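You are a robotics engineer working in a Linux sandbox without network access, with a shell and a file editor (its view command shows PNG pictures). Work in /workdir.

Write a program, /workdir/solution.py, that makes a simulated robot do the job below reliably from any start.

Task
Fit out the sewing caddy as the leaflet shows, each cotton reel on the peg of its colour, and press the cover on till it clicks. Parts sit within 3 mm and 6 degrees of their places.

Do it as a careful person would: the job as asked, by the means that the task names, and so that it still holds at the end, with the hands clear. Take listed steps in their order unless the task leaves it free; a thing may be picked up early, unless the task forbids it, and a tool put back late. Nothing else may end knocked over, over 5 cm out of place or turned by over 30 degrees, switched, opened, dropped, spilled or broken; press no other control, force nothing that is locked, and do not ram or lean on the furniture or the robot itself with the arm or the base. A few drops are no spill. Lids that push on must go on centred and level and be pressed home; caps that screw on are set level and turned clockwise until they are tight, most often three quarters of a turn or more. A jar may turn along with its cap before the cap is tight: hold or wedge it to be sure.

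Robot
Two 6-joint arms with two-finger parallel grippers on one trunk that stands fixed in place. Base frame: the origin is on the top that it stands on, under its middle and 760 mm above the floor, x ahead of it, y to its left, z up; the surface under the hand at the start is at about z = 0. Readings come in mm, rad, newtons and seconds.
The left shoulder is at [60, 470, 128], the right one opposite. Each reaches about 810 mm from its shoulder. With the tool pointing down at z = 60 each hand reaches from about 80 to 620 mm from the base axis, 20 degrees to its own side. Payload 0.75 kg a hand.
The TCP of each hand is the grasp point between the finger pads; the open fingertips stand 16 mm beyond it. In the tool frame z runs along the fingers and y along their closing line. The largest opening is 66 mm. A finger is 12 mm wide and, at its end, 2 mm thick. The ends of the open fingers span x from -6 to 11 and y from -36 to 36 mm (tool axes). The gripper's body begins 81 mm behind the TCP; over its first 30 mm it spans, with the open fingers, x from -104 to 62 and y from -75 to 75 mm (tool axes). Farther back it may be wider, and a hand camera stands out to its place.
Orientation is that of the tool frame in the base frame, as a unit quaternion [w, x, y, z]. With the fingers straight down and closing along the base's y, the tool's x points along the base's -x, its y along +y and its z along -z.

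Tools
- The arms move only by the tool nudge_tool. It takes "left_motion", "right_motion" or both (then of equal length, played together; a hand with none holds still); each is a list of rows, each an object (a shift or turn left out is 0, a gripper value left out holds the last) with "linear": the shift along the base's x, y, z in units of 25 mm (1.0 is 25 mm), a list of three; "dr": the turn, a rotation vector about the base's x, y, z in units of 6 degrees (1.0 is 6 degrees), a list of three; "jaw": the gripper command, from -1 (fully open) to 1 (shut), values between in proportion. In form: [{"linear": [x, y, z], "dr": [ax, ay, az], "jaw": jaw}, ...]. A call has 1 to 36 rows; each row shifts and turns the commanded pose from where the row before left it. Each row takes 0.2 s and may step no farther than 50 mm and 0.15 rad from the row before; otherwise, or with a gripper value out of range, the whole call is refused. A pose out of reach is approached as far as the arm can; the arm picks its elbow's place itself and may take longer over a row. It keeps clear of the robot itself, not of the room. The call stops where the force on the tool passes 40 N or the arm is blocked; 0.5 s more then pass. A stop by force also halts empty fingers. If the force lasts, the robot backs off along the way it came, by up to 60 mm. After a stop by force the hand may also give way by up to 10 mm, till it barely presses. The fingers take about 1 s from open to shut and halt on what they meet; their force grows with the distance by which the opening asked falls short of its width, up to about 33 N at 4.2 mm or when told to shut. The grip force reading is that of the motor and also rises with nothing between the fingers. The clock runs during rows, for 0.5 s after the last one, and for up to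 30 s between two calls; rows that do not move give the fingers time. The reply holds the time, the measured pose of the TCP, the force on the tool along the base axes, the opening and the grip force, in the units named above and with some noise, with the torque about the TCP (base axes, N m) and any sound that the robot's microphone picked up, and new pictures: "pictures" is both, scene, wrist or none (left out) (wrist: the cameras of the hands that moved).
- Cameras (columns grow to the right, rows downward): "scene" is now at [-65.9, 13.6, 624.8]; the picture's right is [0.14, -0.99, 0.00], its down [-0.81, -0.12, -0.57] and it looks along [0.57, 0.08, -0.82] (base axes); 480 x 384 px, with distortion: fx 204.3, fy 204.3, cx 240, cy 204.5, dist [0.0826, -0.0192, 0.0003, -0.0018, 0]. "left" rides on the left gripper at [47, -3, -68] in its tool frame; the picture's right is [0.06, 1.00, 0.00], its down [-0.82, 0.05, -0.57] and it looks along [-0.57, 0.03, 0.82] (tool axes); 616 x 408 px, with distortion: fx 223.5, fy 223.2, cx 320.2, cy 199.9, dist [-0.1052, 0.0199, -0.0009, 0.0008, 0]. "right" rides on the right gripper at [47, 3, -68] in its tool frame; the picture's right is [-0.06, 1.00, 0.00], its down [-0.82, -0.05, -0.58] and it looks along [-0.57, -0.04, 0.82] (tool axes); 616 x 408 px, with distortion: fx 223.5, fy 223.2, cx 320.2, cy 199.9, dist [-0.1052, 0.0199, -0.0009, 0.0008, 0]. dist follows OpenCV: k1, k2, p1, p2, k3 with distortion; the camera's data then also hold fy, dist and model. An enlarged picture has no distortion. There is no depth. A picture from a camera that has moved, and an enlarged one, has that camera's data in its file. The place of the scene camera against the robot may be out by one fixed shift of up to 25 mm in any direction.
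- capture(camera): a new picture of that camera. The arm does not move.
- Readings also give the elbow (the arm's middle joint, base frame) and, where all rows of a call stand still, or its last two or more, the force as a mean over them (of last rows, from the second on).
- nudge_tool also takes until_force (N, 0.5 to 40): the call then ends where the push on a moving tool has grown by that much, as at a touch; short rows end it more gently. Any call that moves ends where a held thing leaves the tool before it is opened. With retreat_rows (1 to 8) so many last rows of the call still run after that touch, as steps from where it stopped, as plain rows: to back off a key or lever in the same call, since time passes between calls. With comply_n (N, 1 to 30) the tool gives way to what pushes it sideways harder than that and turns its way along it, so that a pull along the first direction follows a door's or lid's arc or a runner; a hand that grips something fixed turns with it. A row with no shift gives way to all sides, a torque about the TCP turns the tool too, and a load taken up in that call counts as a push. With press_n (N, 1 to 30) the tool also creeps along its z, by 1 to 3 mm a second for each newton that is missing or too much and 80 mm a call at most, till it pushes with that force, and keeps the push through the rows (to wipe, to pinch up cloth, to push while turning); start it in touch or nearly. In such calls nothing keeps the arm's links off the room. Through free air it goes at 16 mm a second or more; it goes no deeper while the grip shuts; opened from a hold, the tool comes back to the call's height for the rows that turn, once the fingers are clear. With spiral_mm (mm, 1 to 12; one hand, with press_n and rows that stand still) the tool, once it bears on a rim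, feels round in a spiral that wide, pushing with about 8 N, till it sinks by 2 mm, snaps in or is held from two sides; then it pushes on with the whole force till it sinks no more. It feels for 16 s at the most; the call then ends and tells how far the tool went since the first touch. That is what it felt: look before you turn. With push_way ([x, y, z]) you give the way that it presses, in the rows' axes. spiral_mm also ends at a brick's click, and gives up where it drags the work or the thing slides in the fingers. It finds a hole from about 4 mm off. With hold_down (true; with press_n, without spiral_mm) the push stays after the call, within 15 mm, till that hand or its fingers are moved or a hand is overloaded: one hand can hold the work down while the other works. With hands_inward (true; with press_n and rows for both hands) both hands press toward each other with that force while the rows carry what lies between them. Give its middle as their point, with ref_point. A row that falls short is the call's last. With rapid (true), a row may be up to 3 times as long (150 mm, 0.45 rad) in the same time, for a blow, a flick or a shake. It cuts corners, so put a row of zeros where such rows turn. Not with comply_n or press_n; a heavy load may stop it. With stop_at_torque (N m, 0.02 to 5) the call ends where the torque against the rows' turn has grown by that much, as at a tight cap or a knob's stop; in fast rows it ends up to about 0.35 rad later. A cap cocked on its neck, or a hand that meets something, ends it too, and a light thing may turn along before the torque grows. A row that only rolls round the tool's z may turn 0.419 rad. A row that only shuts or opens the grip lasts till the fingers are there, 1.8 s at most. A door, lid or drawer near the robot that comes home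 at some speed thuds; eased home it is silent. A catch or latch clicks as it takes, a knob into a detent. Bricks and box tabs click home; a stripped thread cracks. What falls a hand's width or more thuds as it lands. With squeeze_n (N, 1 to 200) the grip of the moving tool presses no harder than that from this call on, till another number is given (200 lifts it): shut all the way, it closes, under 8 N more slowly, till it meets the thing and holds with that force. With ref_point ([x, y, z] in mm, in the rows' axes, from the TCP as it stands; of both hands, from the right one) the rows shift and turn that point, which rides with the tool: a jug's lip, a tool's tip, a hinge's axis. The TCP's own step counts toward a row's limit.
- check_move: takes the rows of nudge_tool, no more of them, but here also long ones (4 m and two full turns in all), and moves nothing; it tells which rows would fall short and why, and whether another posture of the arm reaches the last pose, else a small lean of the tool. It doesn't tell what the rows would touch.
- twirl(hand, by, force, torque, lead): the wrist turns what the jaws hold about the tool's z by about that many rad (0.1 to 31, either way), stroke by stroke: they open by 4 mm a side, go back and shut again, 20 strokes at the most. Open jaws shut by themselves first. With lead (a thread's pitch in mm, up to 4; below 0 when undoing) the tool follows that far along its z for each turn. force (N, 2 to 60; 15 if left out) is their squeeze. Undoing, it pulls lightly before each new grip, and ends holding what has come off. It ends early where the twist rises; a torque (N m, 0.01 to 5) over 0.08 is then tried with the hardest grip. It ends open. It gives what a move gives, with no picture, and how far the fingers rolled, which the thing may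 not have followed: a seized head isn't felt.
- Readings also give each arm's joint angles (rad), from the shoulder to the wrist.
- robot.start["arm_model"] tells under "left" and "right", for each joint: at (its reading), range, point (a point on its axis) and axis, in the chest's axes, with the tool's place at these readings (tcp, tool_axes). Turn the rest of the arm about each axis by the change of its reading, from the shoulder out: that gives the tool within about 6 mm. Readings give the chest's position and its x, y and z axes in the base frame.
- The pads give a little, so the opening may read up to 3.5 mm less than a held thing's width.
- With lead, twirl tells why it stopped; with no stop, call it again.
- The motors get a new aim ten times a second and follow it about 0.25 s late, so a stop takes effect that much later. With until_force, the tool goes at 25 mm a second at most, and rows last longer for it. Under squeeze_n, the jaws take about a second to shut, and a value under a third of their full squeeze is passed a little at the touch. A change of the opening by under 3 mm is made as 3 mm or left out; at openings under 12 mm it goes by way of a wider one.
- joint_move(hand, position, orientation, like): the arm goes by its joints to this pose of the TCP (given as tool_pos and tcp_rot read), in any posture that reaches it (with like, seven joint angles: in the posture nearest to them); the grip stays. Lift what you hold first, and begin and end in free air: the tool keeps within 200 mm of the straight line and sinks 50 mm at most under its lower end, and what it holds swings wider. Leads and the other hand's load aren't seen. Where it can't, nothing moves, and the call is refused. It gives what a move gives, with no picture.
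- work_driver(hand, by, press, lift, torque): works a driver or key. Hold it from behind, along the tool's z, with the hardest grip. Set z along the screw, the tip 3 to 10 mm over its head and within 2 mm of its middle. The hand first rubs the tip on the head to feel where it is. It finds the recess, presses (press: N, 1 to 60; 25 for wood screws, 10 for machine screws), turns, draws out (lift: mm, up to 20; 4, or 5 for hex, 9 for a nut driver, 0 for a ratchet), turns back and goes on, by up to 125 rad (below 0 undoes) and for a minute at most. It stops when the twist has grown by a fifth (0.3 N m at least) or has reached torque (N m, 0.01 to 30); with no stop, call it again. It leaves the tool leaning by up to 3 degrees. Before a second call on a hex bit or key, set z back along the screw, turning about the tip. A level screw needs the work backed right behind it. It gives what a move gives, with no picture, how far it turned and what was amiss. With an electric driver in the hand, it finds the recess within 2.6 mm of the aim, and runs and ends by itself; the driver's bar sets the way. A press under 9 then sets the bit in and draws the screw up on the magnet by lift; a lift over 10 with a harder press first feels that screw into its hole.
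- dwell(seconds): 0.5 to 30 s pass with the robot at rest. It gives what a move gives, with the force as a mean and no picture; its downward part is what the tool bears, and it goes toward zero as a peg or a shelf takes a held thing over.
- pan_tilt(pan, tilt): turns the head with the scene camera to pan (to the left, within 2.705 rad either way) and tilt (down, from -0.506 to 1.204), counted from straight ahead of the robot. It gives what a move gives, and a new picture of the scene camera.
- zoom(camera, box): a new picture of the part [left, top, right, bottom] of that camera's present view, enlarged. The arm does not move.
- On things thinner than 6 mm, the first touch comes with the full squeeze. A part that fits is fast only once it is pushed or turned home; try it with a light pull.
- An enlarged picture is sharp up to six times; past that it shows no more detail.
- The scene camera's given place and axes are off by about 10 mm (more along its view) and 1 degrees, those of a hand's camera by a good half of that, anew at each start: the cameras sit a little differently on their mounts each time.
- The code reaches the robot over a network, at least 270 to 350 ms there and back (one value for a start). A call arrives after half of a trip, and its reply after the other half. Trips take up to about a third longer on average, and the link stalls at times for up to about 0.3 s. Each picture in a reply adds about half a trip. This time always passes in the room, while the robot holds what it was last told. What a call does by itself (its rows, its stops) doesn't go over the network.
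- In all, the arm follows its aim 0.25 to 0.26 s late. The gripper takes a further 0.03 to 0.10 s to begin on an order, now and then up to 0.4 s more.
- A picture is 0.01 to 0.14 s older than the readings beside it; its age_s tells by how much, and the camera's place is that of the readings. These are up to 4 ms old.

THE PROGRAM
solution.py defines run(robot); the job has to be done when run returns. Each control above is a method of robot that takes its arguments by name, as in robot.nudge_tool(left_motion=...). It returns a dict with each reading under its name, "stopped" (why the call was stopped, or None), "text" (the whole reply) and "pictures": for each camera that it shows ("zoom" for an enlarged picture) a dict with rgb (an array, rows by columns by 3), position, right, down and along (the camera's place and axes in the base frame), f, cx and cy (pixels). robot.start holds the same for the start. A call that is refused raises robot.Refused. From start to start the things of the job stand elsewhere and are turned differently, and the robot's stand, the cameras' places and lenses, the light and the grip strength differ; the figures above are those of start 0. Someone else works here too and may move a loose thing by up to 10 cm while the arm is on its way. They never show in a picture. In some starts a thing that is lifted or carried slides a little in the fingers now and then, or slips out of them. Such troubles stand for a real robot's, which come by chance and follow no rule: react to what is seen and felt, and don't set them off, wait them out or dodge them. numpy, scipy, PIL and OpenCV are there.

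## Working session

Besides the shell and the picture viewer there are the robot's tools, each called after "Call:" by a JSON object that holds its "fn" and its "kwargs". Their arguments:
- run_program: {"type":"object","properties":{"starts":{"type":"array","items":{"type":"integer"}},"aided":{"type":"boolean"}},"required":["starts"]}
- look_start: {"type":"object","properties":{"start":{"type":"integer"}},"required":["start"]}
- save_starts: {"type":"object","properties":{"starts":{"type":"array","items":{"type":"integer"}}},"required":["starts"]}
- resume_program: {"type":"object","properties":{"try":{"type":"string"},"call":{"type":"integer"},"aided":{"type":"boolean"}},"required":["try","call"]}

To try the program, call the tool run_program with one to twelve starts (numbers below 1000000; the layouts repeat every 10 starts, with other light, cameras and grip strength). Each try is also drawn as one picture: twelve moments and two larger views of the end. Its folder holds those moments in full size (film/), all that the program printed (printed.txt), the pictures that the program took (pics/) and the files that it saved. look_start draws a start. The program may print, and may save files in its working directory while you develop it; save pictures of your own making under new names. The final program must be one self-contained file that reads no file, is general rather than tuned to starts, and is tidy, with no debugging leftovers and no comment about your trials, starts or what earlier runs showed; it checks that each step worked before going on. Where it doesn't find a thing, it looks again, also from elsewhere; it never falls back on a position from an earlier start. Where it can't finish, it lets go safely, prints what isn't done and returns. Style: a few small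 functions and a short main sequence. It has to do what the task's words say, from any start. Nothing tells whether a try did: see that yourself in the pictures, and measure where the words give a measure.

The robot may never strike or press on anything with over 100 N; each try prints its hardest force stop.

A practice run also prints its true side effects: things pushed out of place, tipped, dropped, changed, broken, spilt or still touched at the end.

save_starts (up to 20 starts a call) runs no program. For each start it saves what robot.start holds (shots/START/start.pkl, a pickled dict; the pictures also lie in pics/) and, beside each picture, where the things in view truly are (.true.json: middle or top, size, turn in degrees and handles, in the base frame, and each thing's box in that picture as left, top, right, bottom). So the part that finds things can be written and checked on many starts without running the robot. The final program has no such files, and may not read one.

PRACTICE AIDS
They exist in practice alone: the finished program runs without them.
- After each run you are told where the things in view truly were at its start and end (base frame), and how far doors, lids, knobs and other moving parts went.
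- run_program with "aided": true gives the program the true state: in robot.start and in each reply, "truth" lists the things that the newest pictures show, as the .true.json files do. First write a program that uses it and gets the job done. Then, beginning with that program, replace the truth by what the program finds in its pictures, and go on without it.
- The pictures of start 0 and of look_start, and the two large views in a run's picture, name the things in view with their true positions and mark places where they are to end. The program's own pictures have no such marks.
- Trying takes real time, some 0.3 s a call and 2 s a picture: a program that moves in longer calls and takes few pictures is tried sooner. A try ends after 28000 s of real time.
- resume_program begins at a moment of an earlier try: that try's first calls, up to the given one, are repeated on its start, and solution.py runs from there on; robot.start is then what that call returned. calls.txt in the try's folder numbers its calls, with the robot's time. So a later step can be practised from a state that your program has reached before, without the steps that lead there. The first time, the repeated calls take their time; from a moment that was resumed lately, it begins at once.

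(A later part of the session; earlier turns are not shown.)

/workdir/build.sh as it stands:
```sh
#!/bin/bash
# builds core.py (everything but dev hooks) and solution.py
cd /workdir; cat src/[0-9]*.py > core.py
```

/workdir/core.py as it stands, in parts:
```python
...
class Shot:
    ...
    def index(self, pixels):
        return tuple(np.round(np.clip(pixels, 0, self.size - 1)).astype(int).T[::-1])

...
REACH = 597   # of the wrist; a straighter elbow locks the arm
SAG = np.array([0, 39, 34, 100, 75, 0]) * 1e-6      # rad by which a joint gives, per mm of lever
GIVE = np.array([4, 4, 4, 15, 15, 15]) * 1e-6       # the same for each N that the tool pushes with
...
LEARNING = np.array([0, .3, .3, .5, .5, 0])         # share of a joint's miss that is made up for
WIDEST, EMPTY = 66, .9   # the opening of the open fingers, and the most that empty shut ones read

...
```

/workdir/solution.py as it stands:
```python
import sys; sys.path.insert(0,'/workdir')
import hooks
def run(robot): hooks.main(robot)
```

```bash
cd /workdir && sed -n 1290,1723p core.py
```

```text
    def things(self):
        """Shapes and poses of the tray, the holders and all parts but the one being handled."""
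        fitted = [(step.kind.shape, T) for step, T in self.done.items()]
        return FIXTURES + fitted + [(kind.shape, T) for kind, T in self.loose]

    def maps(self):
        return relief(self.heights, self.things())

    def follow_tray(self, shot):
        """Corrects the head's pose from its picture, as the tray has some play in its jig."""
        found = fit([shot], TRAY, np.eye(4), spread(1.5, 1.5, .01, .01, .01, .5))
        if found.share > .5 and found.count > 60:
            self.head.camera = shot.camera = inverse(found.pose) @ shot.camera
        return found.share > .3

    def follow_rack(self, shot):
        """Measures the rack anew, as it has some play on its pins."""
        rack, cov = self.done[RACK_STEP], spread(1, 1, .2, .1, .1, .5)
        shot.blockers = [thing for thing in shot.blockers if thing[1] is not rack]
        found = fit([shot], RACK.shape, RACK_STEP.seat, cov, rack, (4, 3, 2, 2))
        if found.share > .5 and found.count > 50:
            self.done[RACK_STEP] = found.pose

    def seat(self, step):
        """Where a part belongs; reels follow the rack."""
        if step.kind in REELS.values():
            return self.done[RACK_STEP] @ inverse(RACK_STEP.seat) @ step.seat
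        return step.seat

    def survey(self, next_part=None):
        """Looks over the whole bench with the arms away; the next part's pose may be known."""
        for arm in self.arms:
            park(arm)
        shot, wanted = mosaic(self.robot, self.head, WORK_AREA), [step.kind for step in self.todo]
        self.loose = [] if next_part is None else [(wanted.pop(0), next_part)]
        shot.blockers = self.things()[1:]
        if not self.follow_tray(shot):
            raise Unfinished('the tray has left its place')
        shot.blockers = []
        found, explained = recognise(shot, wanted, self.things() + self.vacant)
        self.loose += found
        self.heights = ground(self.arms, shot, explained)

    def sweep(self, kind):
        """Seeks a part that the head does not see with the hands' cameras, place after place."""
        maps = self.maps()
        for x, y in OUTLOOKS:
            arm = self.arms[y < -100]
            park(self.arms[y >= -100])
            views = np.array([viewpoint((x, y, 0), arm.bearing((x, y, 0)), lean * DEG, 190)
                              for lean in range(-10, 60, 10)])
            travel(arm, views[np.argmax(arm.reach(views) < 560)], maps, opening=WIDEST)
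            shot = arm.look(points=around(pose((x, y, 0)), 110, 110, 30))
            for _, T in recognise(shot, [kind], self.things() + self.vacant)[0]:
                return T
        self.vacant = []
        raise Retry(f'the {kind.name} was not found')

    def claim(self, kind):
        """Takes a part of this kind off the list of loose ones and gives its pose."""
        for k, (other, _) in enumerate(self.loose):
            if other is kind:
                return self.loose.pop(k)[1]
        return self.sweep(kind)


def refine(shots, kind, T, cov):
    """A part's pose from close pictures: sought in a coarse copy of one, then fitted in all."""
    size = min(np.linalg.norm(kind.half) + 15, 75)
    rough = search(shots[0].patch(T[:3, 3], size, 1.8), kind.shape, T, cov, 800, 2)
    best = fit(shots, kind.shape, T, cov, T, (7, 5, 4, 3, 3), close=True)
    steps = np.random.default_rng(0).multivariate_normal(np.zeros(6), cov / 3, 16)
    for start in [rough.pose] + [moved(T, step) for step in steps]:
        found = fit(shots, kind.shape, T, cov, start, (7, 5, 4, 3, 3), close=True)
        if found.count * found.share > 1.1 * best.count * best.share:
            best = found
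        if best.share > .55:
            break
    return best


def match(shot, kind, T, cov, least=.48):
    """The pose of a part that should be near pose T in a close picture; None if it is not there."""
    found = refine([shot], kind, T, cov)
    there = found.share > least and shot.agreement(kind.shape, found.pose) > .12
    return found.pose if there else None


def confirm(bench, arm, kind, T, cov, least=.48):
    return match(arm.look(bench.things(), around(T, *kind.half + 12)), kind, T, cov, least)


def sight(bench, arm, kind, T):
    """The pose of a loose part that was seen at pose T; it may lie higher, on other things."""
    for rise in (0, 12, 24, 36, 48):
        height = max(clearance(kind, T), 0) + rise
        guess, cov = resting(kind, T, bench.head.eye, height), spread(4, 4, 2, 1, 1, 2)
        shot = arm.look(bench.things(), around(guess, *kind.half + (22 if kind.round else 12)))
        if kind.round:
            merit, better = identify(shot, kind, apply(guess, kind.mark[2]), 14, height)
            guess = better if merit > kind.least else guess
            cov = slack(kind, guess, 2, 2, .5 if guess[2, 2] > .998 else 4)
        found = match(shot, kind, guess, cov)
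        if found is not None:
            return found
    bench.vacant.append((kind.shape, T))
    raise Retry(f'the {kind.name} is not where it was')


def in_hand(arm, kind, held, shots):
    """The pose of the held part in the tool's frame, measured anew; it may have slid."""
    tool = arm.tool
    lever = np.cross(np.eye(3), held[:3, 3] - PINCH).T
    J = np.block([[tool[:3, :3], tool[:3, :3] @ lever], [np.zeros((3, 3)), tool[:3, :3]]])
    found = refine(shots, kind, tool @ held, J @ spread(2, .7, 2, 1, 5, 1.5) @ J.T)
    if found.share < .5:
        found = max(found, refine(shots, kind, tool @ held, J @ spread(5, .7, 5, 2, 15, 3) @ J.T),
                    key=lambda other: other.count * other.share)
    if kind.round and found.share < .42:
        raise Retry(f'the {kind.name} lies askew in the fingers')
    return inverse(tool) @ found.pose


# ---------------------------------------------------------------- handling the parts

def travel(arm, goal, maps, load=np.zeros((0, 3)), **options):
    """Goes to a pose by as small a detour, up and toward the shoulder, as keeps clear of all."""
    def detour(T, size):
        inward = (arm.shoulder - T[:3, 3]) * [1, 1, 0]
        return pose(size * Z + unit(inward) * np.clip(np.linalg.norm(inward) - 380, 0, size)) @ T

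    def risk(path):
        return np.maximum(10 - room(body, arm.tools(path), maps[:1]), 0).sum() + .3 * len(path)

    body = np.r_[hand_points(max(arm.opening, options.get('opening', 0))), load]
    paths = [arm.route([detour(arm.tool, size), detour(goal, size), goal], 32)
             for size in (30, 60, 120)]
    if arm.follow(min([arm.route([goal], 32), *paths], key=risk), **options):
        raise Retry('the arm was stopped on its way')


def lift(arm, kind, held):
    """Raises the held part till it passes over everything."""
    T = arm.tool @ held
    arm.go(raised(arm.tool, max(CLEAR - T[2, 3] + kind.depth(T), 0)), pace=16)


def holds(arm, kind):
    return max(kind.width - 7, EMPTY) < arm.opening < kind.width + 3


def check_grip(arm, kind):
    if not holds(arm, kind):
        raise Retry(f'the {kind.name} is not in the fingers')


def approach(bench, kind, T, seat):
    """Brings a hand near a part and looks at it; gives the plan for the pose seen from there."""
    maps = bench.maps()
    way = plan(bench.arms, kind, T, seat, maps, bench.failed)
    for _ in range(6):
        if not np.isfinite(way.cost):
            break
        arm = way.arm
        park(bench.arms[arm is bench.arms[0]])
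        travel(arm, backed_off(way.start @ way.grasp), maps, opening=min(kind.width + 12, WIDEST))
        T = sight(bench, arm, kind, T)
        if arm.refuses(way.start @ way.grasp):
            bench.failed.append(way.start @ way.grasp)
        way = plan([arm], kind, T, seat, maps, bench.failed)
        rest = gap(arm.tool, backed_off(way.start @ way.grasp))
        if np.linalg.norm(rest * [1, 1, 1, 60, 60, 60]) < 25:
            break
    return way


def pick(bench, kind, way):
    """Lowers the hand round the part, with a last look at it, grips it and lifts it."""
    if not np.isfinite(way.cost):
        bench.vacant.append((kind.shape, way.start))
        raise Retry(f'the {kind.name} cannot be gripped')
    arm, goal = way.arm, way.start @ way.grasp
    arm.go(raised(goal, headroom(goal)), raised(goal, 25))
    T = confirm(bench, arm, kind, way.start, slack(kind, way.start, 1.5, 1.5, 1), least=.33)
    if T is None:
        raise Retry(f'the {kind.name} has been moved')
    goal = pose(T[:3, 3] - way.start[:3, 3]) @ goal
    bench.failed.append(goal)
    if arm.go(raised(goal, 12), goal, pace=12) or not arm.settle(goal, PINCH, 1.2):
        raise Retry(f'the hand does not get round the {kind.name}')
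    arm.grip(0)
    if not holds(arm, kind):
        arm.grip(min(kind.width + 12, WIDEST))
        raise Retry(f'the {kind.name} could not be gripped')
    bench.failed.pop()
    bench.load = kind, way
    lift(arm, kind, inverse(way.grasp))
    check_grip(arm, kind)


def look_at_seat(bench, arm, kind, held):
    """Calibrates the arm on the caddy and measures the held part in the same view."""
    check_grip(arm, kind)
    things = bench.things()
    wide = arm.look([*things[1:], (kind.shape, arm.tool @ held)])
    arm.calibrate(wide, TRAY)
    box = around(arm.tool @ held, *kind.half + 8)
    shots = [wide, arm.look(things, box)]
    wide.camera = shots[1].camera
    if kind in REELS.values():
        bench.follow_rack(wide)
    wide.blockers = shots[1].blockers
    if not kind.round:
        shots.append(enlarge(bench.robot, bench.head, box))
        shots[2].blockers = [*wide.blockers, (HAND_BODY, arm.tool), (kind.shape, arm.tool @ held)]
        if kind is not COVER:
            bench.follow_tray(shots[2])
        shots[2].blockers.pop()
    return in_hand(arm, kind, held, shots)


def misfit(kind, T, seat):
    """By how much a part is off its seat: mm across at either end, mm in height, and degrees."""
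    step, ends = gap(seat, T), np.array([Y, -Y]) * kind.span
    across = np.linalg.norm((apply(T, ends) - apply(seat, ends))[:, :2], axis=1).max()
    turn = np.arccos(min(T[:3, 2] @ seat[:3, 2], 1)) if kind.round else np.linalg.norm(step[3:])
    return np.array([across, step[2], turn / DEG])


def carry(bench, kind, way):
    """Takes the held part to above its place."""
    above = raised(way.seat, CLEAR - way.seat[2, 3] + kind.depth(way.seat))
    load = apply(inverse(way.grasp), kind.shape.quads[::3, 0])
    travel(way.arm, above @ way.grasp, bench.maps(), load)


def lower(arm, goal, foot, depth):
    """Lowers a part's foot in short steps while it gets on in line; gives the height left."""
    arm.sink((apply(arm.tool, foot) - apply(goal, foot))[2] - max(depth - 9, -2))
    before = depth + 1.5
    while True:
        miss = apply(arm.tool, foot) - apply(goal, foot)
        if miss[2] > before - 3 or before < 6 or np.linalg.norm(miss[:2]) > 5:
            return miss[2]
        before = miss[2]
        arm.go(raised(goal, max(before - 10, -4)), pace=8, free=False)


def press_home(arm):
    """Presses ever harder on the cover; tells whether its latches were heard."""
    arm.heard = ''
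    for force in (26, 32, 38):
        arm.press(force)
        if 'snap' in arm.heard or 'click' in arm.heard:
            return True
    return False


def aims(arm, kind):
    """Offsets from a seat to aim at: none at first, then along a widening spiral."""
    lead = arm.outward * Y * (kind is LONG)   # it drifts away from the arm going down
    for k in range(8 if kind.round else 16):
        radius = (k > 1) * (.6 + .06 * k)
        shift = lead + radius * np.array([np.cos(2.4 * k), np.sin(2.4 * k), 0])
        yield np.r_[shift, 0, 0, .6 * radius * np.sin(1.7 * k) / max(kind.span, 50)]


def insert(bench, step, way):
    """Steers the held part into its seat, aiming a little differently after each miss."""
    arm, kind, spin = way.arm, step.kind, inverse(bench.seat(step)) @ way.seat
    allowed = (4, max(step.depth - 8, 3), 10) if kind.round else (4, 3 + (kind is COVER), 7)
    held = look_at_seat(bench, arm, kind, inverse(way.grasp))
    for offset in aims(arm, kind):
        arm.go(raised(bench.seat(step) @ spin, step.depth + 6) @ inverse(held), pace=16)
        held = look_at_seat(bench, arm, kind, held)
        if kind.round and (abs(misfit(kind, way.grasp @ held, np.eye(4))) > (10, 10, 25)).any():
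            raise Retry(f'the {kind.name} has slid too far in the fingers')
        seat, foot = bench.seat(step) @ spin, apply(held, -kind.half[2] * Z)
        goal = moved(seat, offset) @ inverse(held)
        arm.settle(raised(goal, step.depth + 3), foot, .6, kind.span)
        if kind is SHORT:   # it is to slide down the wall, out of the long divider's way
            goal = pose(-2.5 * X) @ goal
        if lower(arm, goal, foot, step.depth) < step.depth - 2.5:
            held = look_at_seat(bench, arm, kind, held)
            seated = (misfit(kind, arm.tool @ held, seat) < allowed).all()
            if seated and (kind is not COVER or press_home(arm)):
                return
        arm.go(raised(arm.tool, step.depth + 6 + gap(arm.tool @ held, seat)[2]), pace=8, free=False)
    raise Retry(f'the {kind.name} does not go in')


def rehearse(bench, start, seat):
    """Calibrates the arm in its posture for the cover, which will then hide the caddy."""
    maps = bench.maps()
    way = plan(bench.arms, COVER, start, seat, maps)
    park(bench.arms[way.arm is bench.arms[0]])
    for height in (60, 15):
        travel(way.arm, raised(way.seat @ way.grasp, height), maps, opening=WIDEST)
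        way.arm.calibrate(way.arm.look(bench.things()[1:]), TRAY)


def let_go(bench, arm, kind):
    arm.grip(kind.width + 5)
    bench.load = None
    arm.go(raised(arm.tool, headroom(arm.tool)), pace=16)


def sits(kind, T, seat):
    return T is not None and (abs(misfit(kind, T, seat)) < (4, 4, 6)).all()


def inspect(bench, step, turns):
    """Looks at a part's seat from several sides; gives the part's pose if it is there or nearly."""
    kind, seat, maps, T = step.kind, bench.seat(step), bench.maps(), None
    arm = min(bench.arms, key=lambda arm: np.linalg.norm(arm.shoulder - seat[:3, 3]))
    for turn in turns:
        heading = arm.bearing(seat[:3, 3]) + arm.outward * turn * DEG
        view = viewpoint(seat[:3, 3], heading, 20 * DEG, 75 + kind.half[1] / 3)
        travel(arm, view, maps, opening=WIDEST)
        arm.calibrate(arm.look(bench.things()[1:]), TRAY)
        T = confirm(bench, arm, kind, seat, slack(kind, seat, 1.5, 2, 2), least=.55)
        if sits(kind, T, seat):
            break
    return T if T is not None and T[2, 3] > seat[2, 3] - 4 else None


def set_down(bench, kind, way):
    """Sets the held part down where the plan says."""
    carry(bench, kind, way)
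    way.arm.go(raised(way.seat @ way.grasp, -1), pace=12, free=False)
    let_go(bench, way.arm, kind)


def stopover(bench, kind, T, seat):
    """The cost of going by way of the board's free part, and the best pose for the part there."""
    def cost(stop):
        return sum(plan(bench.arms, kind, *leg, maps).cost for leg in ((T, stop), (stop, seat)))

    maps = bench.maps()
    free = np.uint8(abs(maps[-1] - BOARD_TOP) < 1) * (GRID[..., 0] < 150) * (GRID[..., 1] > 0)
    spot = GRID[np.unravel_index(cv2.distanceTransform(free, cv2.DIST_L2, 3).argmax(), free.shape)]
    ways = [pose()] + [pose(turn=k * np.pi / 4 * Z) @ pose(turn=np.pi / 2 * Y) for k in range(8)]
    stops = [pose((*spot, BOARD_TOP + kind.depth(way))) @ way for way in ways]
    return min(((cost(stop), stop) for stop in stops), key=first)


def stand_clear(bench):
    """Sets down whatever is still held, where it was taken from, and parks the arms."""
    if bench.load:
        kind, way = bench.load
        with contextlib.suppress(Retry):
            check_grip(way.arm, kind)
            lift(way.arm, kind, inverse(way.grasp))
            set_down(bench, kind, way._replace(seat=way.start))
        if bench.load:
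            bench.load = None
            way.arm.grip(way.arm.opening + 8)
    for arm in bench.arms:
        if arm.tool[2, 3] < 200:
            arm.go(raised(arm.tool, headroom(arm.tool)), pace=16, free=False)
        arm.anchor(arm.q)
        park(arm)


# ---------------------------------------------------------------- the job

def fetch(bench, kind, seat):
    """Picks up a part, by way of a stopover if it lies badly; gives the plan for it."""
    start = bench.claim(kind)
    if kind is COVER:
        rehearse(bench, start, seat)
    way = approach(bench, kind, start, seat)
    if way.cost > 6 and kind.round:
        cost, stop = stopover(bench, kind, way.start, seat)
        if cost + 2 < way.cost:
            way = approach(bench, kind, way.start, stop)
            pick(bench, kind, way)
            set_down(bench, kind, way)
            way = approach(bench, kind, way.seat, seat)
    pick(bench, kind, way)
    return way


def fit_part(bench, step):
    """Fits a part, and gives the pose in which it is seen to stay."""
    kind = step.kind
    way = fetch(bench, kind, bench.seat(step))
    carry(bench, kind, way)
    insert(bench, step, way)
    let_go(bench, way.arm, kind)
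    if kind is COVER:
        return way.seat
    T = confirm(bench, way.arm, kind, way.seat, slack(kind, way.seat, 1.5, 2, 2))
    if not sits(kind, T, way.seat):
        raise Retry(f'the {kind.name} does not sit right')
    return T


def complete(bench, step):
    """Tries a step of the leaflet until it is done, looking at all anew after each trouble.

    A step that has been done before is looked over, and done again if its part has shifted.
    """
    bench.failed, bench.vacant = [], []
    done_before = bench.done.pop(step, None) is not None
    for attempt in range(8):
        try:
            if attempt or done_before:
                stand_clear(bench)
                T = inspect(bench, step, (-10 * attempt, 60 - 5 * attempt, 20))
                if step.kind is not COVER and sits(step.kind, T, bench.seat(step)):
                    return T
                bench.survey(T)
            elif step.kind not in dict(bench.loose):
                bench.survey()
            return fit_part(bench, step)
        except Retry as retry:
            trouble = retry
    raise Unfinished(trouble)


def run(robot):
    bench = Bench(robot)
    try:
        bench.head = get_ready(robot, bench.arms)
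        bench.survey()
        for step in LEAFLET:
            bench.done[step] = complete(bench, step)
            for touched in SHORT_STEPS * (step.kind is LONG):
                bench.done[touched] = complete(bench, touched)
    except (Unfinished, robot.Refused) as trouble:
        print(f'Stopped: {trouble}. Not fitted:', ', '.join(step.kind.name for step in bench.todo))
    with contextlib.suppress(Unfinished, robot.Refused):
        stand_clear(bench)
```

```bash
cd /workdir && python - <<'E'
import glob
p=glob.glob('src/40*.py')[0]
s=open(p).read()
old=s[s.index("SAG = np.array"):s.index("WIDEST, EMPTY")]
new='''SAG = np.array([0, 39, 34, 100, 75, 0]) * 1e-6         # rad that a joint gives, per mm of lever
GIVE = np.array([4, 4, 4, 15, 15, 15]) * 1e-6          # the same for each N of the tool's push
FRICTION = np.array([4.5, 10.3, 8, .6, .5, 3]) * 1e-3  # rad by which a joint trails its command
LEARNING = np.array([0, .3, .3, .5, .5, 0])            # share of a joint's miss that is made up
'''
open(p,'w').write(s.replace(old,new))
E
./build.sh && awk 'length>100' core.py; diff core.py keep/core_040.py; cp core.py solution.py && python -c "import solution; print('ok')" && grep -n "open(\|pickle\|truth\|print(" solution.py; cp solution.py keep/final_a.py
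```

```text
750,753c750,753
< SAG = np.array([0, 39, 34, 100, 75, 0]) * 1e-6         # rad that a joint gives, per mm of lever
< GIVE = np.array([4, 4, 4, 15, 15, 15]) * 1e-6          # the same for each N of the tool's push
< FRICTION = np.array([4.5, 10.3, 8, .6, .5, 3]) * 1e-3  # rad by which a joint trails its command
< LEARNING = np.array([0, .3, .3, .5, .5, 0])            # share of a joint's miss that is made up
---
> SAG = np.array([0, 39, 34, 100, 75, 0]) * 1e-6      # rad by which a joint gives, per mm of lever
> GIVE = np.array([4, 4, 4, 15, 15, 15]) * 1e-6       # the same for each N that the tool pushes with
> FRICTION = np.array([4.5, 10.3, 8, .6, .5, 3]) * 1e-3 # rad by which a joint trails its command
> LEARNING = np.array([0, .3, .3, .5, .5, 0])         # share of a joint's miss that is made up for
ok
1721:        print(f'Stopped: {trouble}. Not fitted:', ', '.join(step.kind.name for step in bench.todo))
```

Call:
{"fn": "run_program", "kwargs": {"starts": [88,89,90,91,92,93,94,95,96,97,98,99]}}

```text
start 88: the program ran to its end; ended at 1062 s after 629 calls; force stops 0; side effects: none; picture: runs/041_start88/film.png
truly, at the start (base frame, mm): reel rack middle [458.0, 15.0, 35.0], turned -90.0 degrees; red cotton reel middle [442.0, 192.0, 29.0], turned -90.0 degrees; orange cotton reel middle [574.0, 199.0, 20.0], turned 134.0 degrees; yellow cotton reel middle [375.0, 192.0, 29.0], turned -90.0 degrees; green cotton reel middle [460.0, 300.0, 29.0], turned -17.0 degrees; blue cotton reel middle [69.0, 219.0, 20.0], turned 10.0 degrees; purple cotton reel middle [458.0, 241.0, 29.0], turned -38.0 degrees; long divider middle [510.0, 15.0, 27.0], turned -90.0 degrees; short divider middle [540.0, 90.0, 27.0], turned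 -90.0 degrees; short divider middle [540.0, -60.0, 27.0], turned -90.0 degrees; needle wheel middle [265.0, 328.0, 18.0], turned 3.0 degrees; tape measure middle [245.0, 192.0, 18.0], turned -90.0 degrees; pin cushion middle [380.0, 268.0, 25.0], turned -58.0 degrees; brass thimble middle [195.0, 186.0, 11.0], turned 154.0 degrees; white bobbin middle [408.0, 386.0, 6.0], turned -168.0 degrees; white bobbin middle [260.0, 240.0, 15.0], turned -79.0 degrees
truly, at the end (base frame, mm): reel rack middle [371.0, 16.0, 31.0], turned -90.0 degrees; red cotton reel middle [375.0, 116.0, 41.0], turned -135.0 degrees; orange cotton reel middle [375.0, 77.0, 41.0], turned 104.0 degrees; yellow cotton reel middle [375.0, 36.0, 41.0], turned -75.0 degrees; green cotton reel middle [374.0, -4.0, 41.0], turned -33.0 degrees; blue cotton reel middle [375.0, -44.0, 41.0], turned 10.0 degrees; purple cotton reel middle [374.0, -84.0, 41.0], turned -54.0 degrees; long divider middle [342.0, 16.0, 31.0], turned -90.0 degrees; short divider middle [281.0, 58.0, 31.0], turned 0.0 degrees; short divider middle [281.0, -27.0, 31.0], turned -180.0 degrees; needle wheel middle [261.0, 100.0, 28.0], turned -58.0 degrees; tape measure middle [261.0, -70.0, 28.0], turned -16.0 degrees; pin cushion middle [261.0, 15.0, 35.0], turned -147.0 degrees; brass thimble middle [314.0, 100.0, 30.0], turned 87.0 degrees; white bobbin middle [313.0, -70.0, 37.0], turned -153.0 degrees; white bobbin middle [313.0, -70.0, 48.0], turned -78.0 degrees

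start 89: the program ran to its end; ended at 1109 s after 737 calls; force stops 0; side effects: none; picture: runs/041_start89/film.png
truly, at the start (base frame, mm): reel rack middle [458.0, 15.0, 35.0], turned -90.0 degrees; red cotton reel middle [442.0, 192.0, 29.0], turned -90.0 degrees; orange cotton reel middle [510.0, 192.0, 29.0], turned -90.0 degrees; yellow cotton reel middle [375.0, 192.0, 29.0], turned -90.0 degrees; green cotton reel middle [487.0, 325.0, 29.0], turned 169.0 degrees; blue cotton reel middle [347.0, 413.0, 20.0], turned -15.0 degrees; purple cotton reel middle [430.0, 239.0, 29.0], turned -174.0 degrees; long divider middle [510.0, 15.0, 27.0], turned -90.0 degrees; short divider middle [540.0, 90.0, 27.0], turned -90.0 degrees; short divider middle [540.0, -60.0, 27.0], turned -90.0 degrees; needle wheel middle [244.0, 345.0, 16.0], turned 32.0 degrees; tape measure middle [194.0, 196.0, 14.0], turned -170.0 degrees; pin cushion middle [375.0, 252.0, 25.0], turned -90.0 degrees; brass thimble middle [245.0, 252.0, 20.0], turned -90.0 degrees; white bobbin middle [311.0, 349.0, 10.0], turned 84.0 degrees; white bobbin middle [296.0, 227.0, 15.0], turned -168.0 degrees
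truly, at the end (base frame, mm): reel rack middle [371.0, 16.0, 31.0], turned -90.0 degrees; red cotton reel middle [377.0, 115.0, 41.0], turned -104.0 degrees; orange cotton reel middle [376.0, 75.0, 41.0], turned -104.0 degrees; yellow cotton reel middle [376.0, 35.0, 41.0], turned -89.0 degrees; green cotton reel middle [375.0, -5.0, 41.0], turned 170.0 degrees; blue cotton reel middle [375.0, -44.0, 41.0], turned -15.0 degrees; purple cotton reel middle [375.0, -84.0, 41.0], turned -174.0 degrees; long divider middle [342.0, 14.0, 31.0], turned -90.0 degrees; short divider middle [281.0, 57.0, 31.0], turned 0.0 degrees; short divider middle [282.0, -28.0, 31.0], turned -180.0 degrees; needle wheel middle [262.0, 100.0, 28.0], turned -102.0 degrees; tape measure middle [262.0, -70.0, 28.0], turned -140.0 degrees; pin cushion middle [262.0, 15.0, 35.0], turned 179.0 degrees; brass thimble middle [315.0, 100.0, 30.0], turned -93.0 degrees; white bobbin middle [314.0, -69.0, 25.0], turned -3.0 degrees; white bobbin middle [314.0, -70.0, 37.0], turned 162.0 degrees

start 90: the program ran to its end; ended at 1040 s after 674 calls; force stops 0; side effects: none; picture: runs/041_start90/film.png
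truly, at the start (base frame, mm): reel rack middle [458.0, 15.0, 35.0], turned -90.0 degrees; red cotton reel middle [442.0, 192.0, 29.0], turned -90.0 degrees; orange cotton reel middle [507.0, 223.0, 29.0], turned 43.0 degrees; yellow cotton reel middle [375.0, 192.0, 29.0], turned -90.0 degrees; green cotton reel middle [481.0, 375.0, 12.0], turned -177.0 degrees; blue cotton reel middle [103.0, 253.0, 20.0], turned 7.0 degrees; purple cotton reel middle [442.0, 252.0, 29.0], turned -90.0 degrees; long divider middle [510.0, 15.0, 27.0], turned -90.0 degrees; short divider middle [540.0, 90.0, 27.0], turned -90.0 degrees; short divider middle [540.0, -60.0, 27.0], turned -90.0 degrees; needle wheel middle [391.0, 382.0, 9.0], turned -170.0 degrees; tape measure middle [245.0, 192.0, 18.0], turned -90.0 degrees; pin cushion middle [366.0, 247.0, 25.0], turned 162.0 degrees; brass thimble middle [245.0, 252.0, 20.0], turned -90.0 degrees; white bobbin middle [235.0, 412.0, 6.0], turned -21.0 degrees; white bobbin middle [306.0, 228.0, 15.0], turned 15.0 degrees
truly, at the end (base frame, mm): reel rack middle [371.0, 17.0, 31.0], turned -90.0 degrees; red cotton reel middle [376.0, 116.0, 41.0], turned -135.0 degrees; orange cotton reel middle [376.0, 77.0, 41.0], turned 27.0 degrees; yellow cotton reel middle [376.0, 37.0, 41.0], turned -92.0 degrees; green cotton reel middle [376.0, -4.0, 41.0], turned 178.0 degrees; blue cotton reel middle [376.0, -43.0, 41.0], turned 7.0 degrees; purple cotton reel middle [376.0, -83.0, 41.0], turned -90.0 degrees; long divider middle [342.0, 16.0, 31.0], turned -90.0 degrees; short divider middle [281.0, -26.0, 31.0], turned 0.0 degrees; short divider middle [281.0, 58.0, 31.0], turned 180.0 degrees; needle wheel middle [262.0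, 100.0, 28.0], turned 130.0 degrees; tape measure middle [262.0, -70.0, 28.0], turned -15.0 degrees; pin cushion middle [262.0, 15.0, 35.0], turned 73.0 degrees; brass thimble middle [313.0, 101.0, 30.0], turned -104.0 degrees; white bobbin middle [313.0, -70.0, 25.0], turned 71.0 degrees; white bobbin middle [314.0, -69.0, 37.0], turned -20.0 degrees

start 91: the program ran to its end; ended at 1023 s after 624 calls; force stops 0; side effects: none; picture: runs/041_start91/film.png
truly, at the start (base frame, mm): reel rack middle [408.0, 15.0, 35.0], turned -90.0 degrees; red cotton reel middle [392.0, 192.0, 29.0], turned -90.0 degrees; orange cotton reel middle [482.0, 212.0, 29.0], turned 153.0 degrees; yellow cotton reel middle [325.0, 192.0, 29.0], turned -90.0 degrees; green cotton reel middle [401.0, 330.0, 29.0], turned -116.0 degrees; blue cotton reel middle [325.0, 410.0, 20.0], turned 87.0 degrees; purple cotton reel middle [388.0, 267.0, 29.0], turned 32.0 degrees; long divider middle [460.0, 15.0, 27.0], turned -90.0 degrees; short divider middle [490.0, 90.0, 27.0], turned -90.0 degrees; short divider middle [490.0, -60.0, 27.0], turned -90.0 degrees; needle wheel middle [216.0, 337.0, 18.0], turned -78.0 degrees; tape measure middle [195.0, 192.0, 18.0], turned -90.0 degrees; pin cushion middle [325.0, 252.0, 25.0], turned -90.0 degrees; brass thimble middle [197.0, 266.0, 20.0], turned 128.0 degrees; white bobbin middle [110.0, 221.0, 6.0], turned -19.0 degrees; white bobbin middle [238.0, 242.0, 15.0], turned 40.0 degrees
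truly, at the end (base frame, mm): reel rack middle [322.0, 16.0, 31.0], turned -90.0 degrees; red cotton reel middle [326.0, 116.0, 41.0], turned -136.0 degrees; orange cotton reel middle [327.0, 76.0, 41.0], turned 124.0 degrees; yellow cotton reel middle [326.0, 35.0, 41.0], turned -74.0 degrees; green cotton reel middle [326.0, -5.0, 41.0], turned -146.0 degrees; blue cotton reel middle [327.0, -44.0, 41.0], turned 88.0 degrees; purple cotton reel middle [326.0, -85.0, 41.0], turned 33.0 degrees; long divider middle [292.0, 16.0, 31.0], turned -90.0 degrees; short divider middle [231.0, 58.0, 31.0], turned 0.0 degrees; short divider middle [231.0, -27.0, 31.0], turned -180.0 degrees; needle wheel middle [211.0, 99.0, 28.0], turned -139.0 degrees; tape measure middle [211.0, -69.0, 28.0], turned -91.0 degrees; pin cushion middle [211.0, 14.0, 35.0], turned 177.0 degrees; brass thimble middle [263.0, 100.0, 30.0], turned 125.0 degrees; white bobbin middle [264.0, -70.0, 25.0], turned 10.0 degrees; white bobbin middle [264.0, -70.0, 37.0], turned -2.0 degrees

start 92: the program ran to its end; ended at 1041 s after 640 calls; force stops 0; side effects: none; picture: runs/041_start92/film.png
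truly, at the start (base frame, mm): reel rack middle [408.0, 65.0, 35.0], turned -90.0 degrees; red cotton reel middle [392.0, 242.0, 29.0], turned -90.0 degrees; orange cotton reel middle [491.0, 266.0, 29.0], turned 14.0 degrees; yellow cotton reel middle [325.0, 242.0, 29.0], turned -90.0 degrees; green cotton reel middle [416.0, 419.0, 12.0], turned -176.0 degrees; blue cotton reel middle [348.0, 365.0, 29.0], turned 33.0 degrees; purple cotton reel middle [377.0, 319.0, 29.0], turned 66.0 degrees; long divider middle [460.0, 65.0, 27.0], turned -90.0 degrees; short divider middle [490.0, 140.0, 27.0], turned -90.0 degrees; short divider middle [490.0, -10.0, 27.0], turned -90.0 degrees; needle wheel middle [58.0, 222.0, 9.0], turned 55.0 degrees; tape measure middle [195.0, 242.0, 18.0], turned -90.0 degrees; pin cushion middle [325.0, 302.0, 25.0], turned -90.0 degrees; brass thimble middle [195.0, 302.0, 20.0], turned -90.0 degrees; white bobbin middle [206.0, 455.0, 6.0], turned -126.0 degrees; white bobbin middle [256.0, 293.0, 15.0], turned -80.0 degrees
truly, at the end (base frame, mm): reel rack middle [322.0, 65.0, 31.0], turned -90.0 degrees; red cotton reel middle [327.0, 165.0, 41.0], turned -136.0 degrees; orange cotton reel middle [326.0, 125.0, 41.0], turned -17.0 degrees; yellow cotton reel middle [326.0, 85.0, 41.0], turned -75.0 degrees; green cotton reel middle [326.0, 45.0, 41.0], turned 46.0 degrees; blue cotton reel middle [325.0, 5.0, 41.0], turned -14.0 degrees; purple cotton reel middle [326.0, -36.0, 41.0], turned 51.0 degrees; long divider middle [292.0, 65.0, 31.0], turned 90.0 degrees; short divider middle [232.0, 107.0, 31.0], turned 0.0 degrees; short divider middle [232.0, 22.0, 31.0], turned 180.0 degrees; needle wheel middle [212.0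, 149.0, 28.0], turned 85.0 degrees; tape measure middle [212.0, -22.0, 28.0], turned -89.0 degrees; pin cushion middle [212.0, 63.0, 35.0], turned 179.0 degrees; brass thimble middle [265.0, 149.0, 30.0], turned -105.0 degrees; white bobbin middle [264.0, -21.0, 25.0], turned 68.0 degrees; white bobbin middle [264.0, -21.0, 48.0], turned -110.0 degrees

start 93: the program ran to its end; ended at 1029 s after 616 calls; force stops 0; side effects: none; picture: runs/041_start93/film.png
truly, at the start (base frame, mm): reel rack middle [408.0, 15.0, 35.0], turned -90.0 degrees; red cotton reel middle [392.0, 192.0, 29.0], turned -90.0 degrees; orange cotton reel middle [539.0, 234.0, 12.0], turned 97.0 degrees; yellow cotton reel middle [325.0, 192.0, 29.0], turned -90.0 degrees; green cotton reel middle [421.0, 318.0, 29.0], turned 86.0 degrees; blue cotton reel middle [193.0, 421.0, 20.0], turned 156.0 degrees; purple cotton reel middle [392.0, 252.0, 29.0], turned -90.0 degrees; long divider middle [460.0, 15.0, 27.0], turned -90.0 degrees; short divider middle [490.0, 90.0, 27.0], turned -90.0 degrees; short divider middle [490.0, -60.0, 27.0], turned -90.0 degrees; needle wheel middle [77.0, 181.0, 9.0], turned -176.0 degrees; tape measure middle [195.0, 192.0, 18.0], turned -90.0 degrees; pin cushion middle [325.0, 252.0, 25.0], turned -90.0 degrees; brass thimble middle [226.0, 241.0, 20.0], turned 109.0 degrees; white bobbin middle [333.0, 428.0, 6.0], turned 124.0 degrees; white bobbin middle [152.0, 249.0, 10.0], turned 84.0 degrees
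truly, at the end (base frame, mm): reel rack middle [322.0, 14.0, 31.0], turned -90.0 degrees; red cotton reel middle [326.0, 114.0, 41.0], turned -151.0 degrees; orange cotton reel middle [326.0, 74.0, 41.0], turned -6.0 degrees; yellow cotton reel middle [325.0, 34.0, 41.0], turned -120.0 degrees; green cotton reel middle [325.0, -7.0, 41.0], turned 86.0 degrees; blue cotton reel middle [325.0, -47.0, 41.0], turned -99.0 degrees; purple cotton reel middle [326.0, -87.0, 41.0], turned -137.0 degrees; long divider middle [293.0, 15.0, 31.0], turned -90.0 degrees; short divider middle [232.0, -28.0, 31.0], turned 0.0 degrees; short divider middle [232.0, 58.0, 31.0], turned 180.0 degrees; needle wheel middle [212.0, 99.0, 28.0], turned 123.0 degrees; tape measure middle [212.0, -72.0, 28.0], turned -90.0 degrees; pin cushion middle [212.0, 13.0, 35.0], turned -180.0 degrees; brass thimble middle [264.0, 98.0, 30.0], turned 109.0 degrees; white bobbin middle [264.0, -70.0, 48.0], turned 124.0 degrees; white bobbin middle [264.0, -71.0, 25.0], turned 53.0 degrees

start 94: the program ran to its end; ended at 985 s after 614 calls; force stops 0; side effects: none; picture: runs/041_start94/film.png
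truly, at the start (base frame, mm): reel rack middle [458.0, 15.0, 35.0], turned -90.0 degrees; red cotton reel middle [442.0, 192.0, 29.0], turned -90.0 degrees; orange cotton reel middle [540.0, 187.0, 29.0], turned 139.0 degrees; yellow cotton reel middle [375.0, 192.0, 29.0], turned -90.0 degrees; green cotton reel middle [482.0, 369.0, 12.0], turned 4.0 degrees; blue cotton reel middle [119.0, 167.0, 20.0], turned -22.0 degrees; purple cotton reel middle [442.0, 252.0, 29.0], turned -90.0 degrees; long divider middle [510.0, 15.0, 27.0], turned -90.0 degrees; short divider middle [540.0, 90.0, 27.0], turned -90.0 degrees; short divider middle [540.0, -60.0, 27.0], turned -90.0 degrees; needle wheel middle [219.0, 442.0, 9.0], turned -12.0 degrees; tape measure middle [217.0, 201.0, 18.0], turned -175.0 degrees; pin cushion middle [375.0, 252.0, 25.0], turned -90.0 degrees; brass thimble middle [310.0, 229.0, 20.0], turned 70.0 degrees; white bobbin middle [245.0, 356.0, 6.0], turned 141.0 degrees; white bobbin middle [304.0, 263.0, 15.0], turned 1.0 degrees
truly, at the end (base frame, mm): reel rack middle [372.0, 15.0, 31.0], turned -90.0 degrees; red cotton reel middle [376.0, 114.0, 41.0], turned -135.0 degrees; orange cotton reel middle [376.0, 74.0, 41.0], turned 109.0 degrees; yellow cotton reel middle [376.0, 34.0, 41.0], turned -75.0 degrees; green cotton reel middle [377.0, -6.0, 41.0], turned -111.0 degrees; blue cotton reel middle [377.0, -46.0, 41.0], turned -22.0 degrees; purple cotton reel middle [377.0, -86.0, 41.0], turned -106.0 degrees; long divider middle [342.0, 15.0, 31.0], turned -90.0 degrees; short divider middle [282.0, -27.0, 31.0], turned 0.0 degrees; short divider middle [282.0, 58.0, 31.0], turned 180.0 degrees; needle wheel middle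 [262.0, 99.0, 28.0], turned -71.0 degrees; tape measure middle [263.0, -71.0, 28.0], turned -100.0 degrees; pin cushion middle [262.0, 14.0, 35.0], turned -180.0 degrees; brass thimble middle [314.0, 100.0, 30.0], turned 52.0 degrees; white bobbin middle [314.0, -70.0, 25.0], turned -159.0 degrees; white bobbin middle [314.0, -70.0, 48.0], turned 3.0 degrees

start 95: the program ran to its end; ended at 1084 s after 630 calls; force stops 0; side effects: none; picture: runs/041_start95/film.png
truly, at the start (base frame, mm): reel rack middle [458.0, 15.0, 35.0], turned -90.0 degrees; red cotton reel middle [442.0, 192.0, 29.0], turned -90.0 degrees; orange cotton reel middle [529.0, 211.0, 29.0], turned 4.0 degrees; yellow cotton reel middle [576.0, 211.0, 20.0], turned 91.0 degrees; green cotton reel middle [415.0, 295.0, 29.0], turned -76.0 degrees; blue cotton reel middle [286.0, 390.0, 20.0], turned -55.0 degrees; purple cotton reel middle [442.0, 252.0, 29.0], turned -90.0 degrees; long divider middle [510.0, 15.0, 27.0], turned -90.0 degrees; short divider middle [540.0, 90.0, 27.0], turned -90.0 degrees; short divider middle [540.0, -60.0, 27.0], turned -90.0 degrees; needle wheel middle [386.0, 396.0, 9.0], turned -160.0 degrees; tape measure middle [245.0, 192.0, 18.0], turned -90.0 degrees; pin cushion middle [332.0, 250.0, 25.0], turned -126.0 degrees; brass thimble middle [226.0, 268.0, 20.0], turned -90.0 degrees; white bobbin middle [211.0, 423.0, 6.0], turned -105.0 degrees; white bobbin middle [196.0, 199.0, 6.0], turned 124.0 degrees
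truly, at the end (base frame, mm): reel rack middle [372.0, 14.0, 31.0], turned -90.0 degrees; red cotton reel middle [377.0, 114.0, 41.0], turned -134.0 degrees; orange cotton reel middle [377.0, 74.0, 41.0], turned -24.0 degrees; yellow cotton reel middle [376.0, 34.0, 41.0], turned 16.0 degrees; green cotton reel middle [376.0, -6.0, 41.0], turned -59.0 degrees; blue cotton reel middle [376.0, -46.0, 41.0], turned -71.0 degrees; purple cotton reel middle [376.0, -86.0, 41.0], turned -106.0 degrees; long divider middle [342.0, 14.0, 31.0], turned -90.0 degrees; short divider middle [282.0, 57.0, 31.0], turned 0.0 degrees; short divider middle [282.0, -28.0, 31.0], turned 180.0 degrees; needle wheel middle [263.0, 99.0, 28.0], turned 140.0 degrees; tape measure middle [263.0, -71.0, 28.0], turned -16.0 degrees; pin cushion middle [262.0, 14.0, 35.0], turned 144.0 degrees; brass thimble middle [315.0, 99.0, 30.0], turned -102.0 degrees; white bobbin middle [314.0, -71.0, 25.0], turned 107.0 degrees; white bobbin middle [314.0, -71.0, 37.0], turned 64.0 degrees

start 96: the program ran to its end; ended at 1208 s after 736 calls; force stops 0; side effects: none; picture: runs/041_start96/film.png
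truly, at the start (base frame, mm): reel rack middle [458.0, 15.0, 35.0], turned -90.0 degrees; red cotton reel middle [442.0, 192.0, 29.0], turned -90.0 degrees; orange cotton reel middle [510.0, 192.0, 29.0], turned -90.0 degrees; yellow cotton reel middle [375.0, 192.0, 29.0], turned -90.0 degrees; green cotton reel middle [473.0, 361.0, 12.0], turned 0.0 degrees; blue cotton reel middle [237.0, 426.0, 20.0], turned 80.0 degrees; purple cotton reel middle [476.0, 263.0, 29.0], turned 82.0 degrees; long divider middle [510.0, 15.0, 27.0], turned -90.0 degrees; short divider middle [540.0, 90.0, 27.0], turned -90.0 degrees; short divider middle [540.0, -60.0, 27.0], turned -90.0 degrees; needle wheel middle [400.0, 420.0, 9.0], turned -55.0 degrees; tape measure middle [245.0, 192.0, 18.0], turned -90.0 degrees; pin cushion middle [375.0, 252.0, 25.0], turned -90.0 degrees; brass thimble middle [245.0, 252.0, 20.0], turned -90.0 degrees; white bobbin middle [81.0, 207.0, 6.0], turned 64.0 degrees; white bobbin middle [304.0, 239.0, 15.0], turned 119.0 degrees
truly, at the end (base frame, mm): reel rack middle [373.0, 18.0, 31.0], turned -90.0 degrees; red cotton reel middle [377.0, 118.0, 41.0], turned -117.0 degrees; orange cotton reel middle [377.0, 77.0, 41.0], turned -103.0 degrees; yellow cotton reel middle [377.0, 37.0, 41.0], turned -90.0 degrees; green cotton reel middle [376.0, -2.0, 41.0], turned -146.0 degrees; blue cotton reel middle [376.0, -42.0, 41.0], turned 125.0 degrees; purple cotton reel middle [376.0, -83.0, 41.0], turned 80.0 degrees; long divider middle [344.0, 16.0, 31.0], turned -90.0 degrees; short divider middle [283.0, -26.0, 31.0], turned 0.0 degrees; short divider middle [283.0, 59.0, 31.0], turned 180.0 degrees; needle wheel middle [264.0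, 102.0, 28.0], turned -119.0 degrees; tape measure middle [263.0, -69.0, 28.0], turned -15.0 degrees; pin cushion middle [264.0, 16.0, 35.0], turned 180.0 degrees; brass thimble middle [315.0, 101.0, 30.0], turned -115.0 degrees; white bobbin middle [316.0, -68.0, 25.0], turned 127.0 degrees; white bobbin middle [316.0, -69.0, 37.0], turned 87.0 degrees
Stopped: the tray has left its place. Not fitted: cover

start 97: the program ran to its end; ended at 1135 s after 652 calls; force stops 0; side effects: none; picture: runs/041_start97/film.png
truly, at the start (base frame, mm): reel rack middle [458.0, 15.0, 35.0], turned -90.0 degrees; red cotton reel middle [442.0, 192.0, 29.0], turned -90.0 degrees; orange cotton reel middle [508.0, 174.0, 29.0], turned -41.0 degrees; yellow cotton reel middle [375.0, 192.0, 29.0], turned -90.0 degrees; green cotton reel middle [586.0, 302.0, 12.0], turned -90.0 degrees; blue cotton reel middle [406.0, 388.0, 20.0], turned 49.0 degrees; purple cotton reel middle [457.0, 273.0, 29.0], turned 123.0 degrees; long divider middle [510.0, 15.0, 27.0], turned -90.0 degrees; short divider middle [540.0, 90.0, 27.0], turned -90.0 degrees; short divider middle [540.0, -60.0, 27.0], turned -90.0 degrees; needle wheel middle [158.0, 182.0, 9.0], turned 3.0 degrees; tape measure middle [245.0, 192.0, 18.0], turned -90.0 degrees; pin cushion middle [375.0, 252.0, 25.0], turned -90.0 degrees; brass thimble middle [245.0, 252.0, 20.0], turned -90.0 degrees; white bobbin middle [231.0, 347.0, 11.0], turned 51.0 degrees; white bobbin middle [310.0, 252.0, 15.0], turned -90.0 degrees
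truly, at the end (base frame, mm): reel rack middle [372.0, 15.0, 31.0], turned -90.0 degrees; red cotton reel middle [376.0, 114.0, 41.0], turned -135.0 degrees; orange cotton reel middle [377.0, 74.0, 41.0], turned -71.0 degrees; yellow cotton reel middle [377.0, 34.0, 41.0], turned -75.0 degrees; green cotton reel middle [377.0, -5.0, 41.0], turned 34.0 degrees; blue cotton reel middle [376.0, -45.0, 41.0], turned -12.0 degrees; purple cotton reel middle [377.0, -86.0, 41.0], turned 107.0 degrees; long divider middle [343.0, 15.0, 31.0], turned -90.0 degrees; short divider middle [282.0, -28.0, 31.0], turned 0.0 degrees; short divider middle [282.0, 57.0, 31.0], turned 180.0 degrees; needle wheel middle [263.0, 99.0, 28.0], turned -57.0 degrees; tape measure middle [262.0, -71.0, 28.0], turned -16.0 degrees; pin cushion middle [262.0, 14.0, 35.0], turned 179.0 degrees; brass thimble middle [315.0, 99.0, 30.0], turned -104.0 degrees; white bobbin middle [314.0, -71.0, 48.0], turned -121.0 degrees; white bobbin middle [314.0, -70.0, 37.0], turned -120.0 degrees

start 98: the program ran to its end; ended at 990 s after 621 calls; force stops 0; side effects: none; picture: runs/041_start98/film.png
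truly, at the start (base frame, mm): reel rack middle [458.0, 15.0, 35.0], turned -90.0 degrees; red cotton reel middle [442.0, 192.0, 29.0], turned -90.0 degrees; orange cotton reel middle [574.0, 199.0, 20.0], turned 134.0 degrees; yellow cotton reel middle [375.0, 192.0, 29.0], turned -90.0 degrees; green cotton reel middle [460.0, 300.0, 29.0], turned -17.0 degrees; blue cotton reel middle [69.0, 219.0, 20.0], turned 10.0 degrees; purple cotton reel middle [458.0, 241.0, 29.0], turned -38.0 degrees; long divider middle [510.0, 15.0, 27.0], turned -90.0 degrees; short divider middle [540.0, 90.0, 27.0], turned -90.0 degrees; short divider middle [540.0, -60.0, 27.0], turned -90.0 degrees; needle wheel middle [265.0, 328.0, 18.0], turned 3.0 degrees; tape measure middle [245.0, 192.0, 18.0], turned -90.0 degrees; pin cushion middle [380.0, 268.0, 25.0], turned -58.0 degrees; brass thimble middle [195.0, 186.0, 11.0], turned 154.0 degrees; white bobbin middle [408.0, 386.0, 6.0], turned -168.0 degrees; white bobbin middle [260.0, 240.0, 15.0], turned -79.0 degrees
truly, at the end (base frame, mm): reel rack middle [372.0, 14.0, 31.0], turned -90.0 degrees; red cotton reel middle [376.0, 114.0, 41.0], turned -135.0 degrees; orange cotton reel middle [376.0, 74.0, 41.0], turned 104.0 degrees; yellow cotton reel middle [376.0, 34.0, 41.0], turned -73.0 degrees; green cotton reel middle [377.0, -6.0, 41.0], turned -32.0 degrees; blue cotton reel middle [377.0, -46.0, 41.0], turned 9.0 degrees; purple cotton reel middle [377.0, -86.0, 41.0], turned -52.0 degrees; long divider middle [341.0, 13.0, 31.0], turned -90.0 degrees; short divider middle [281.0, 56.0, 31.0], turned 0.0 degrees; short divider middle [282.0, -29.0, 31.0], turned -180.0 degrees; needle wheel middle [262.0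, 98.0, 28.0], turned -57.0 degrees; tape measure middle [262.0, -72.0, 28.0], turned -16.0 degrees; pin cushion middle [262.0, 13.0, 35.0], turned -147.0 degrees; brass thimble middle [314.0, 98.0, 30.0], turned 93.0 degrees; white bobbin middle [314.0, -72.0, 25.0], turned 133.0 degrees; white bobbin middle [313.0, -71.0, 48.0], turned -79.0 degrees

start 99: the program ran to its end; ended at 1049 s after 646 calls; force stops 0; side effects: none; picture: runs/041_start99/film.png
truly, at the start (base frame, mm): reel rack middle [458.0, 15.0, 35.0], turned -90.0 degrees; red cotton reel middle [442.0, 192.0, 29.0], turned -90.0 degrees; orange cotton reel middle [510.0, 192.0, 29.0], turned -90.0 degrees; yellow cotton reel middle [375.0, 192.0, 29.0], turned -90.0 degrees; green cotton reel middle [487.0, 325.0, 29.0], turned 169.0 degrees; blue cotton reel middle [347.0, 414.0, 20.0], turned -15.0 degrees; purple cotton reel middle [430.0, 239.0, 29.0], turned -174.0 degrees; long divider middle [510.0, 15.0, 27.0], turned -90.0 degrees; short divider middle [540.0, 90.0, 27.0], turned -90.0 degrees; short divider middle [540.0, -60.0, 27.0], turned -90.0 degrees; needle wheel middle [244.0, 345.0, 16.0], turned 32.0 degrees; tape measure middle [194.0, 196.0, 14.0], turned -170.0 degrees; pin cushion middle [375.0, 252.0, 25.0], turned -90.0 degrees; brass thimble middle [245.0, 252.0, 20.0], turned -90.0 degrees; white bobbin middle [311.0, 349.0, 10.0], turned 84.0 degrees; white bobbin middle [296.0, 227.0, 15.0], turned -168.0 degrees
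truly, at the end (base frame, mm): reel rack middle [371.0, 15.0, 31.0], turned -90.0 degrees; red cotton reel middle [376.0, 115.0, 41.0], turned -104.0 degrees; orange cotton reel middle [375.0, 76.0, 41.0], turned -91.0 degrees; yellow cotton reel middle [375.0, 36.0, 41.0], turned -91.0 degrees; green cotton reel middle [375.0, -5.0, 41.0], turned 153.0 degrees; blue cotton reel middle [375.0, -44.0, 41.0], turned -16.0 degrees; purple cotton reel middle [374.0, -85.0, 41.0], turned -177.0 degrees; long divider middle [342.0, 15.0, 31.0], turned -90.0 degrees; short divider middle [281.0, -28.0, 31.0], turned 0.0 degrees; short divider middle [281.0, 58.0, 31.0], turned 180.0 degrees; needle wheel middle [262.0, 99.0, 28.0], turned -102.0 degrees; tape measure middle [262.0, -71.0, 28.0], turned 145.0 degrees; pin cushion middle [261.0, 14.0, 35.0], turned 180.0 degrees; brass thimble middle [314.0, 100.0, 30.0], turned -90.0 degrees; white bobbin middle [314.0, -71.0, 48.0], turned -96.0 degrees; white bobbin middle [314.0, -71.0, 37.0], turned 159.0 degrees
```

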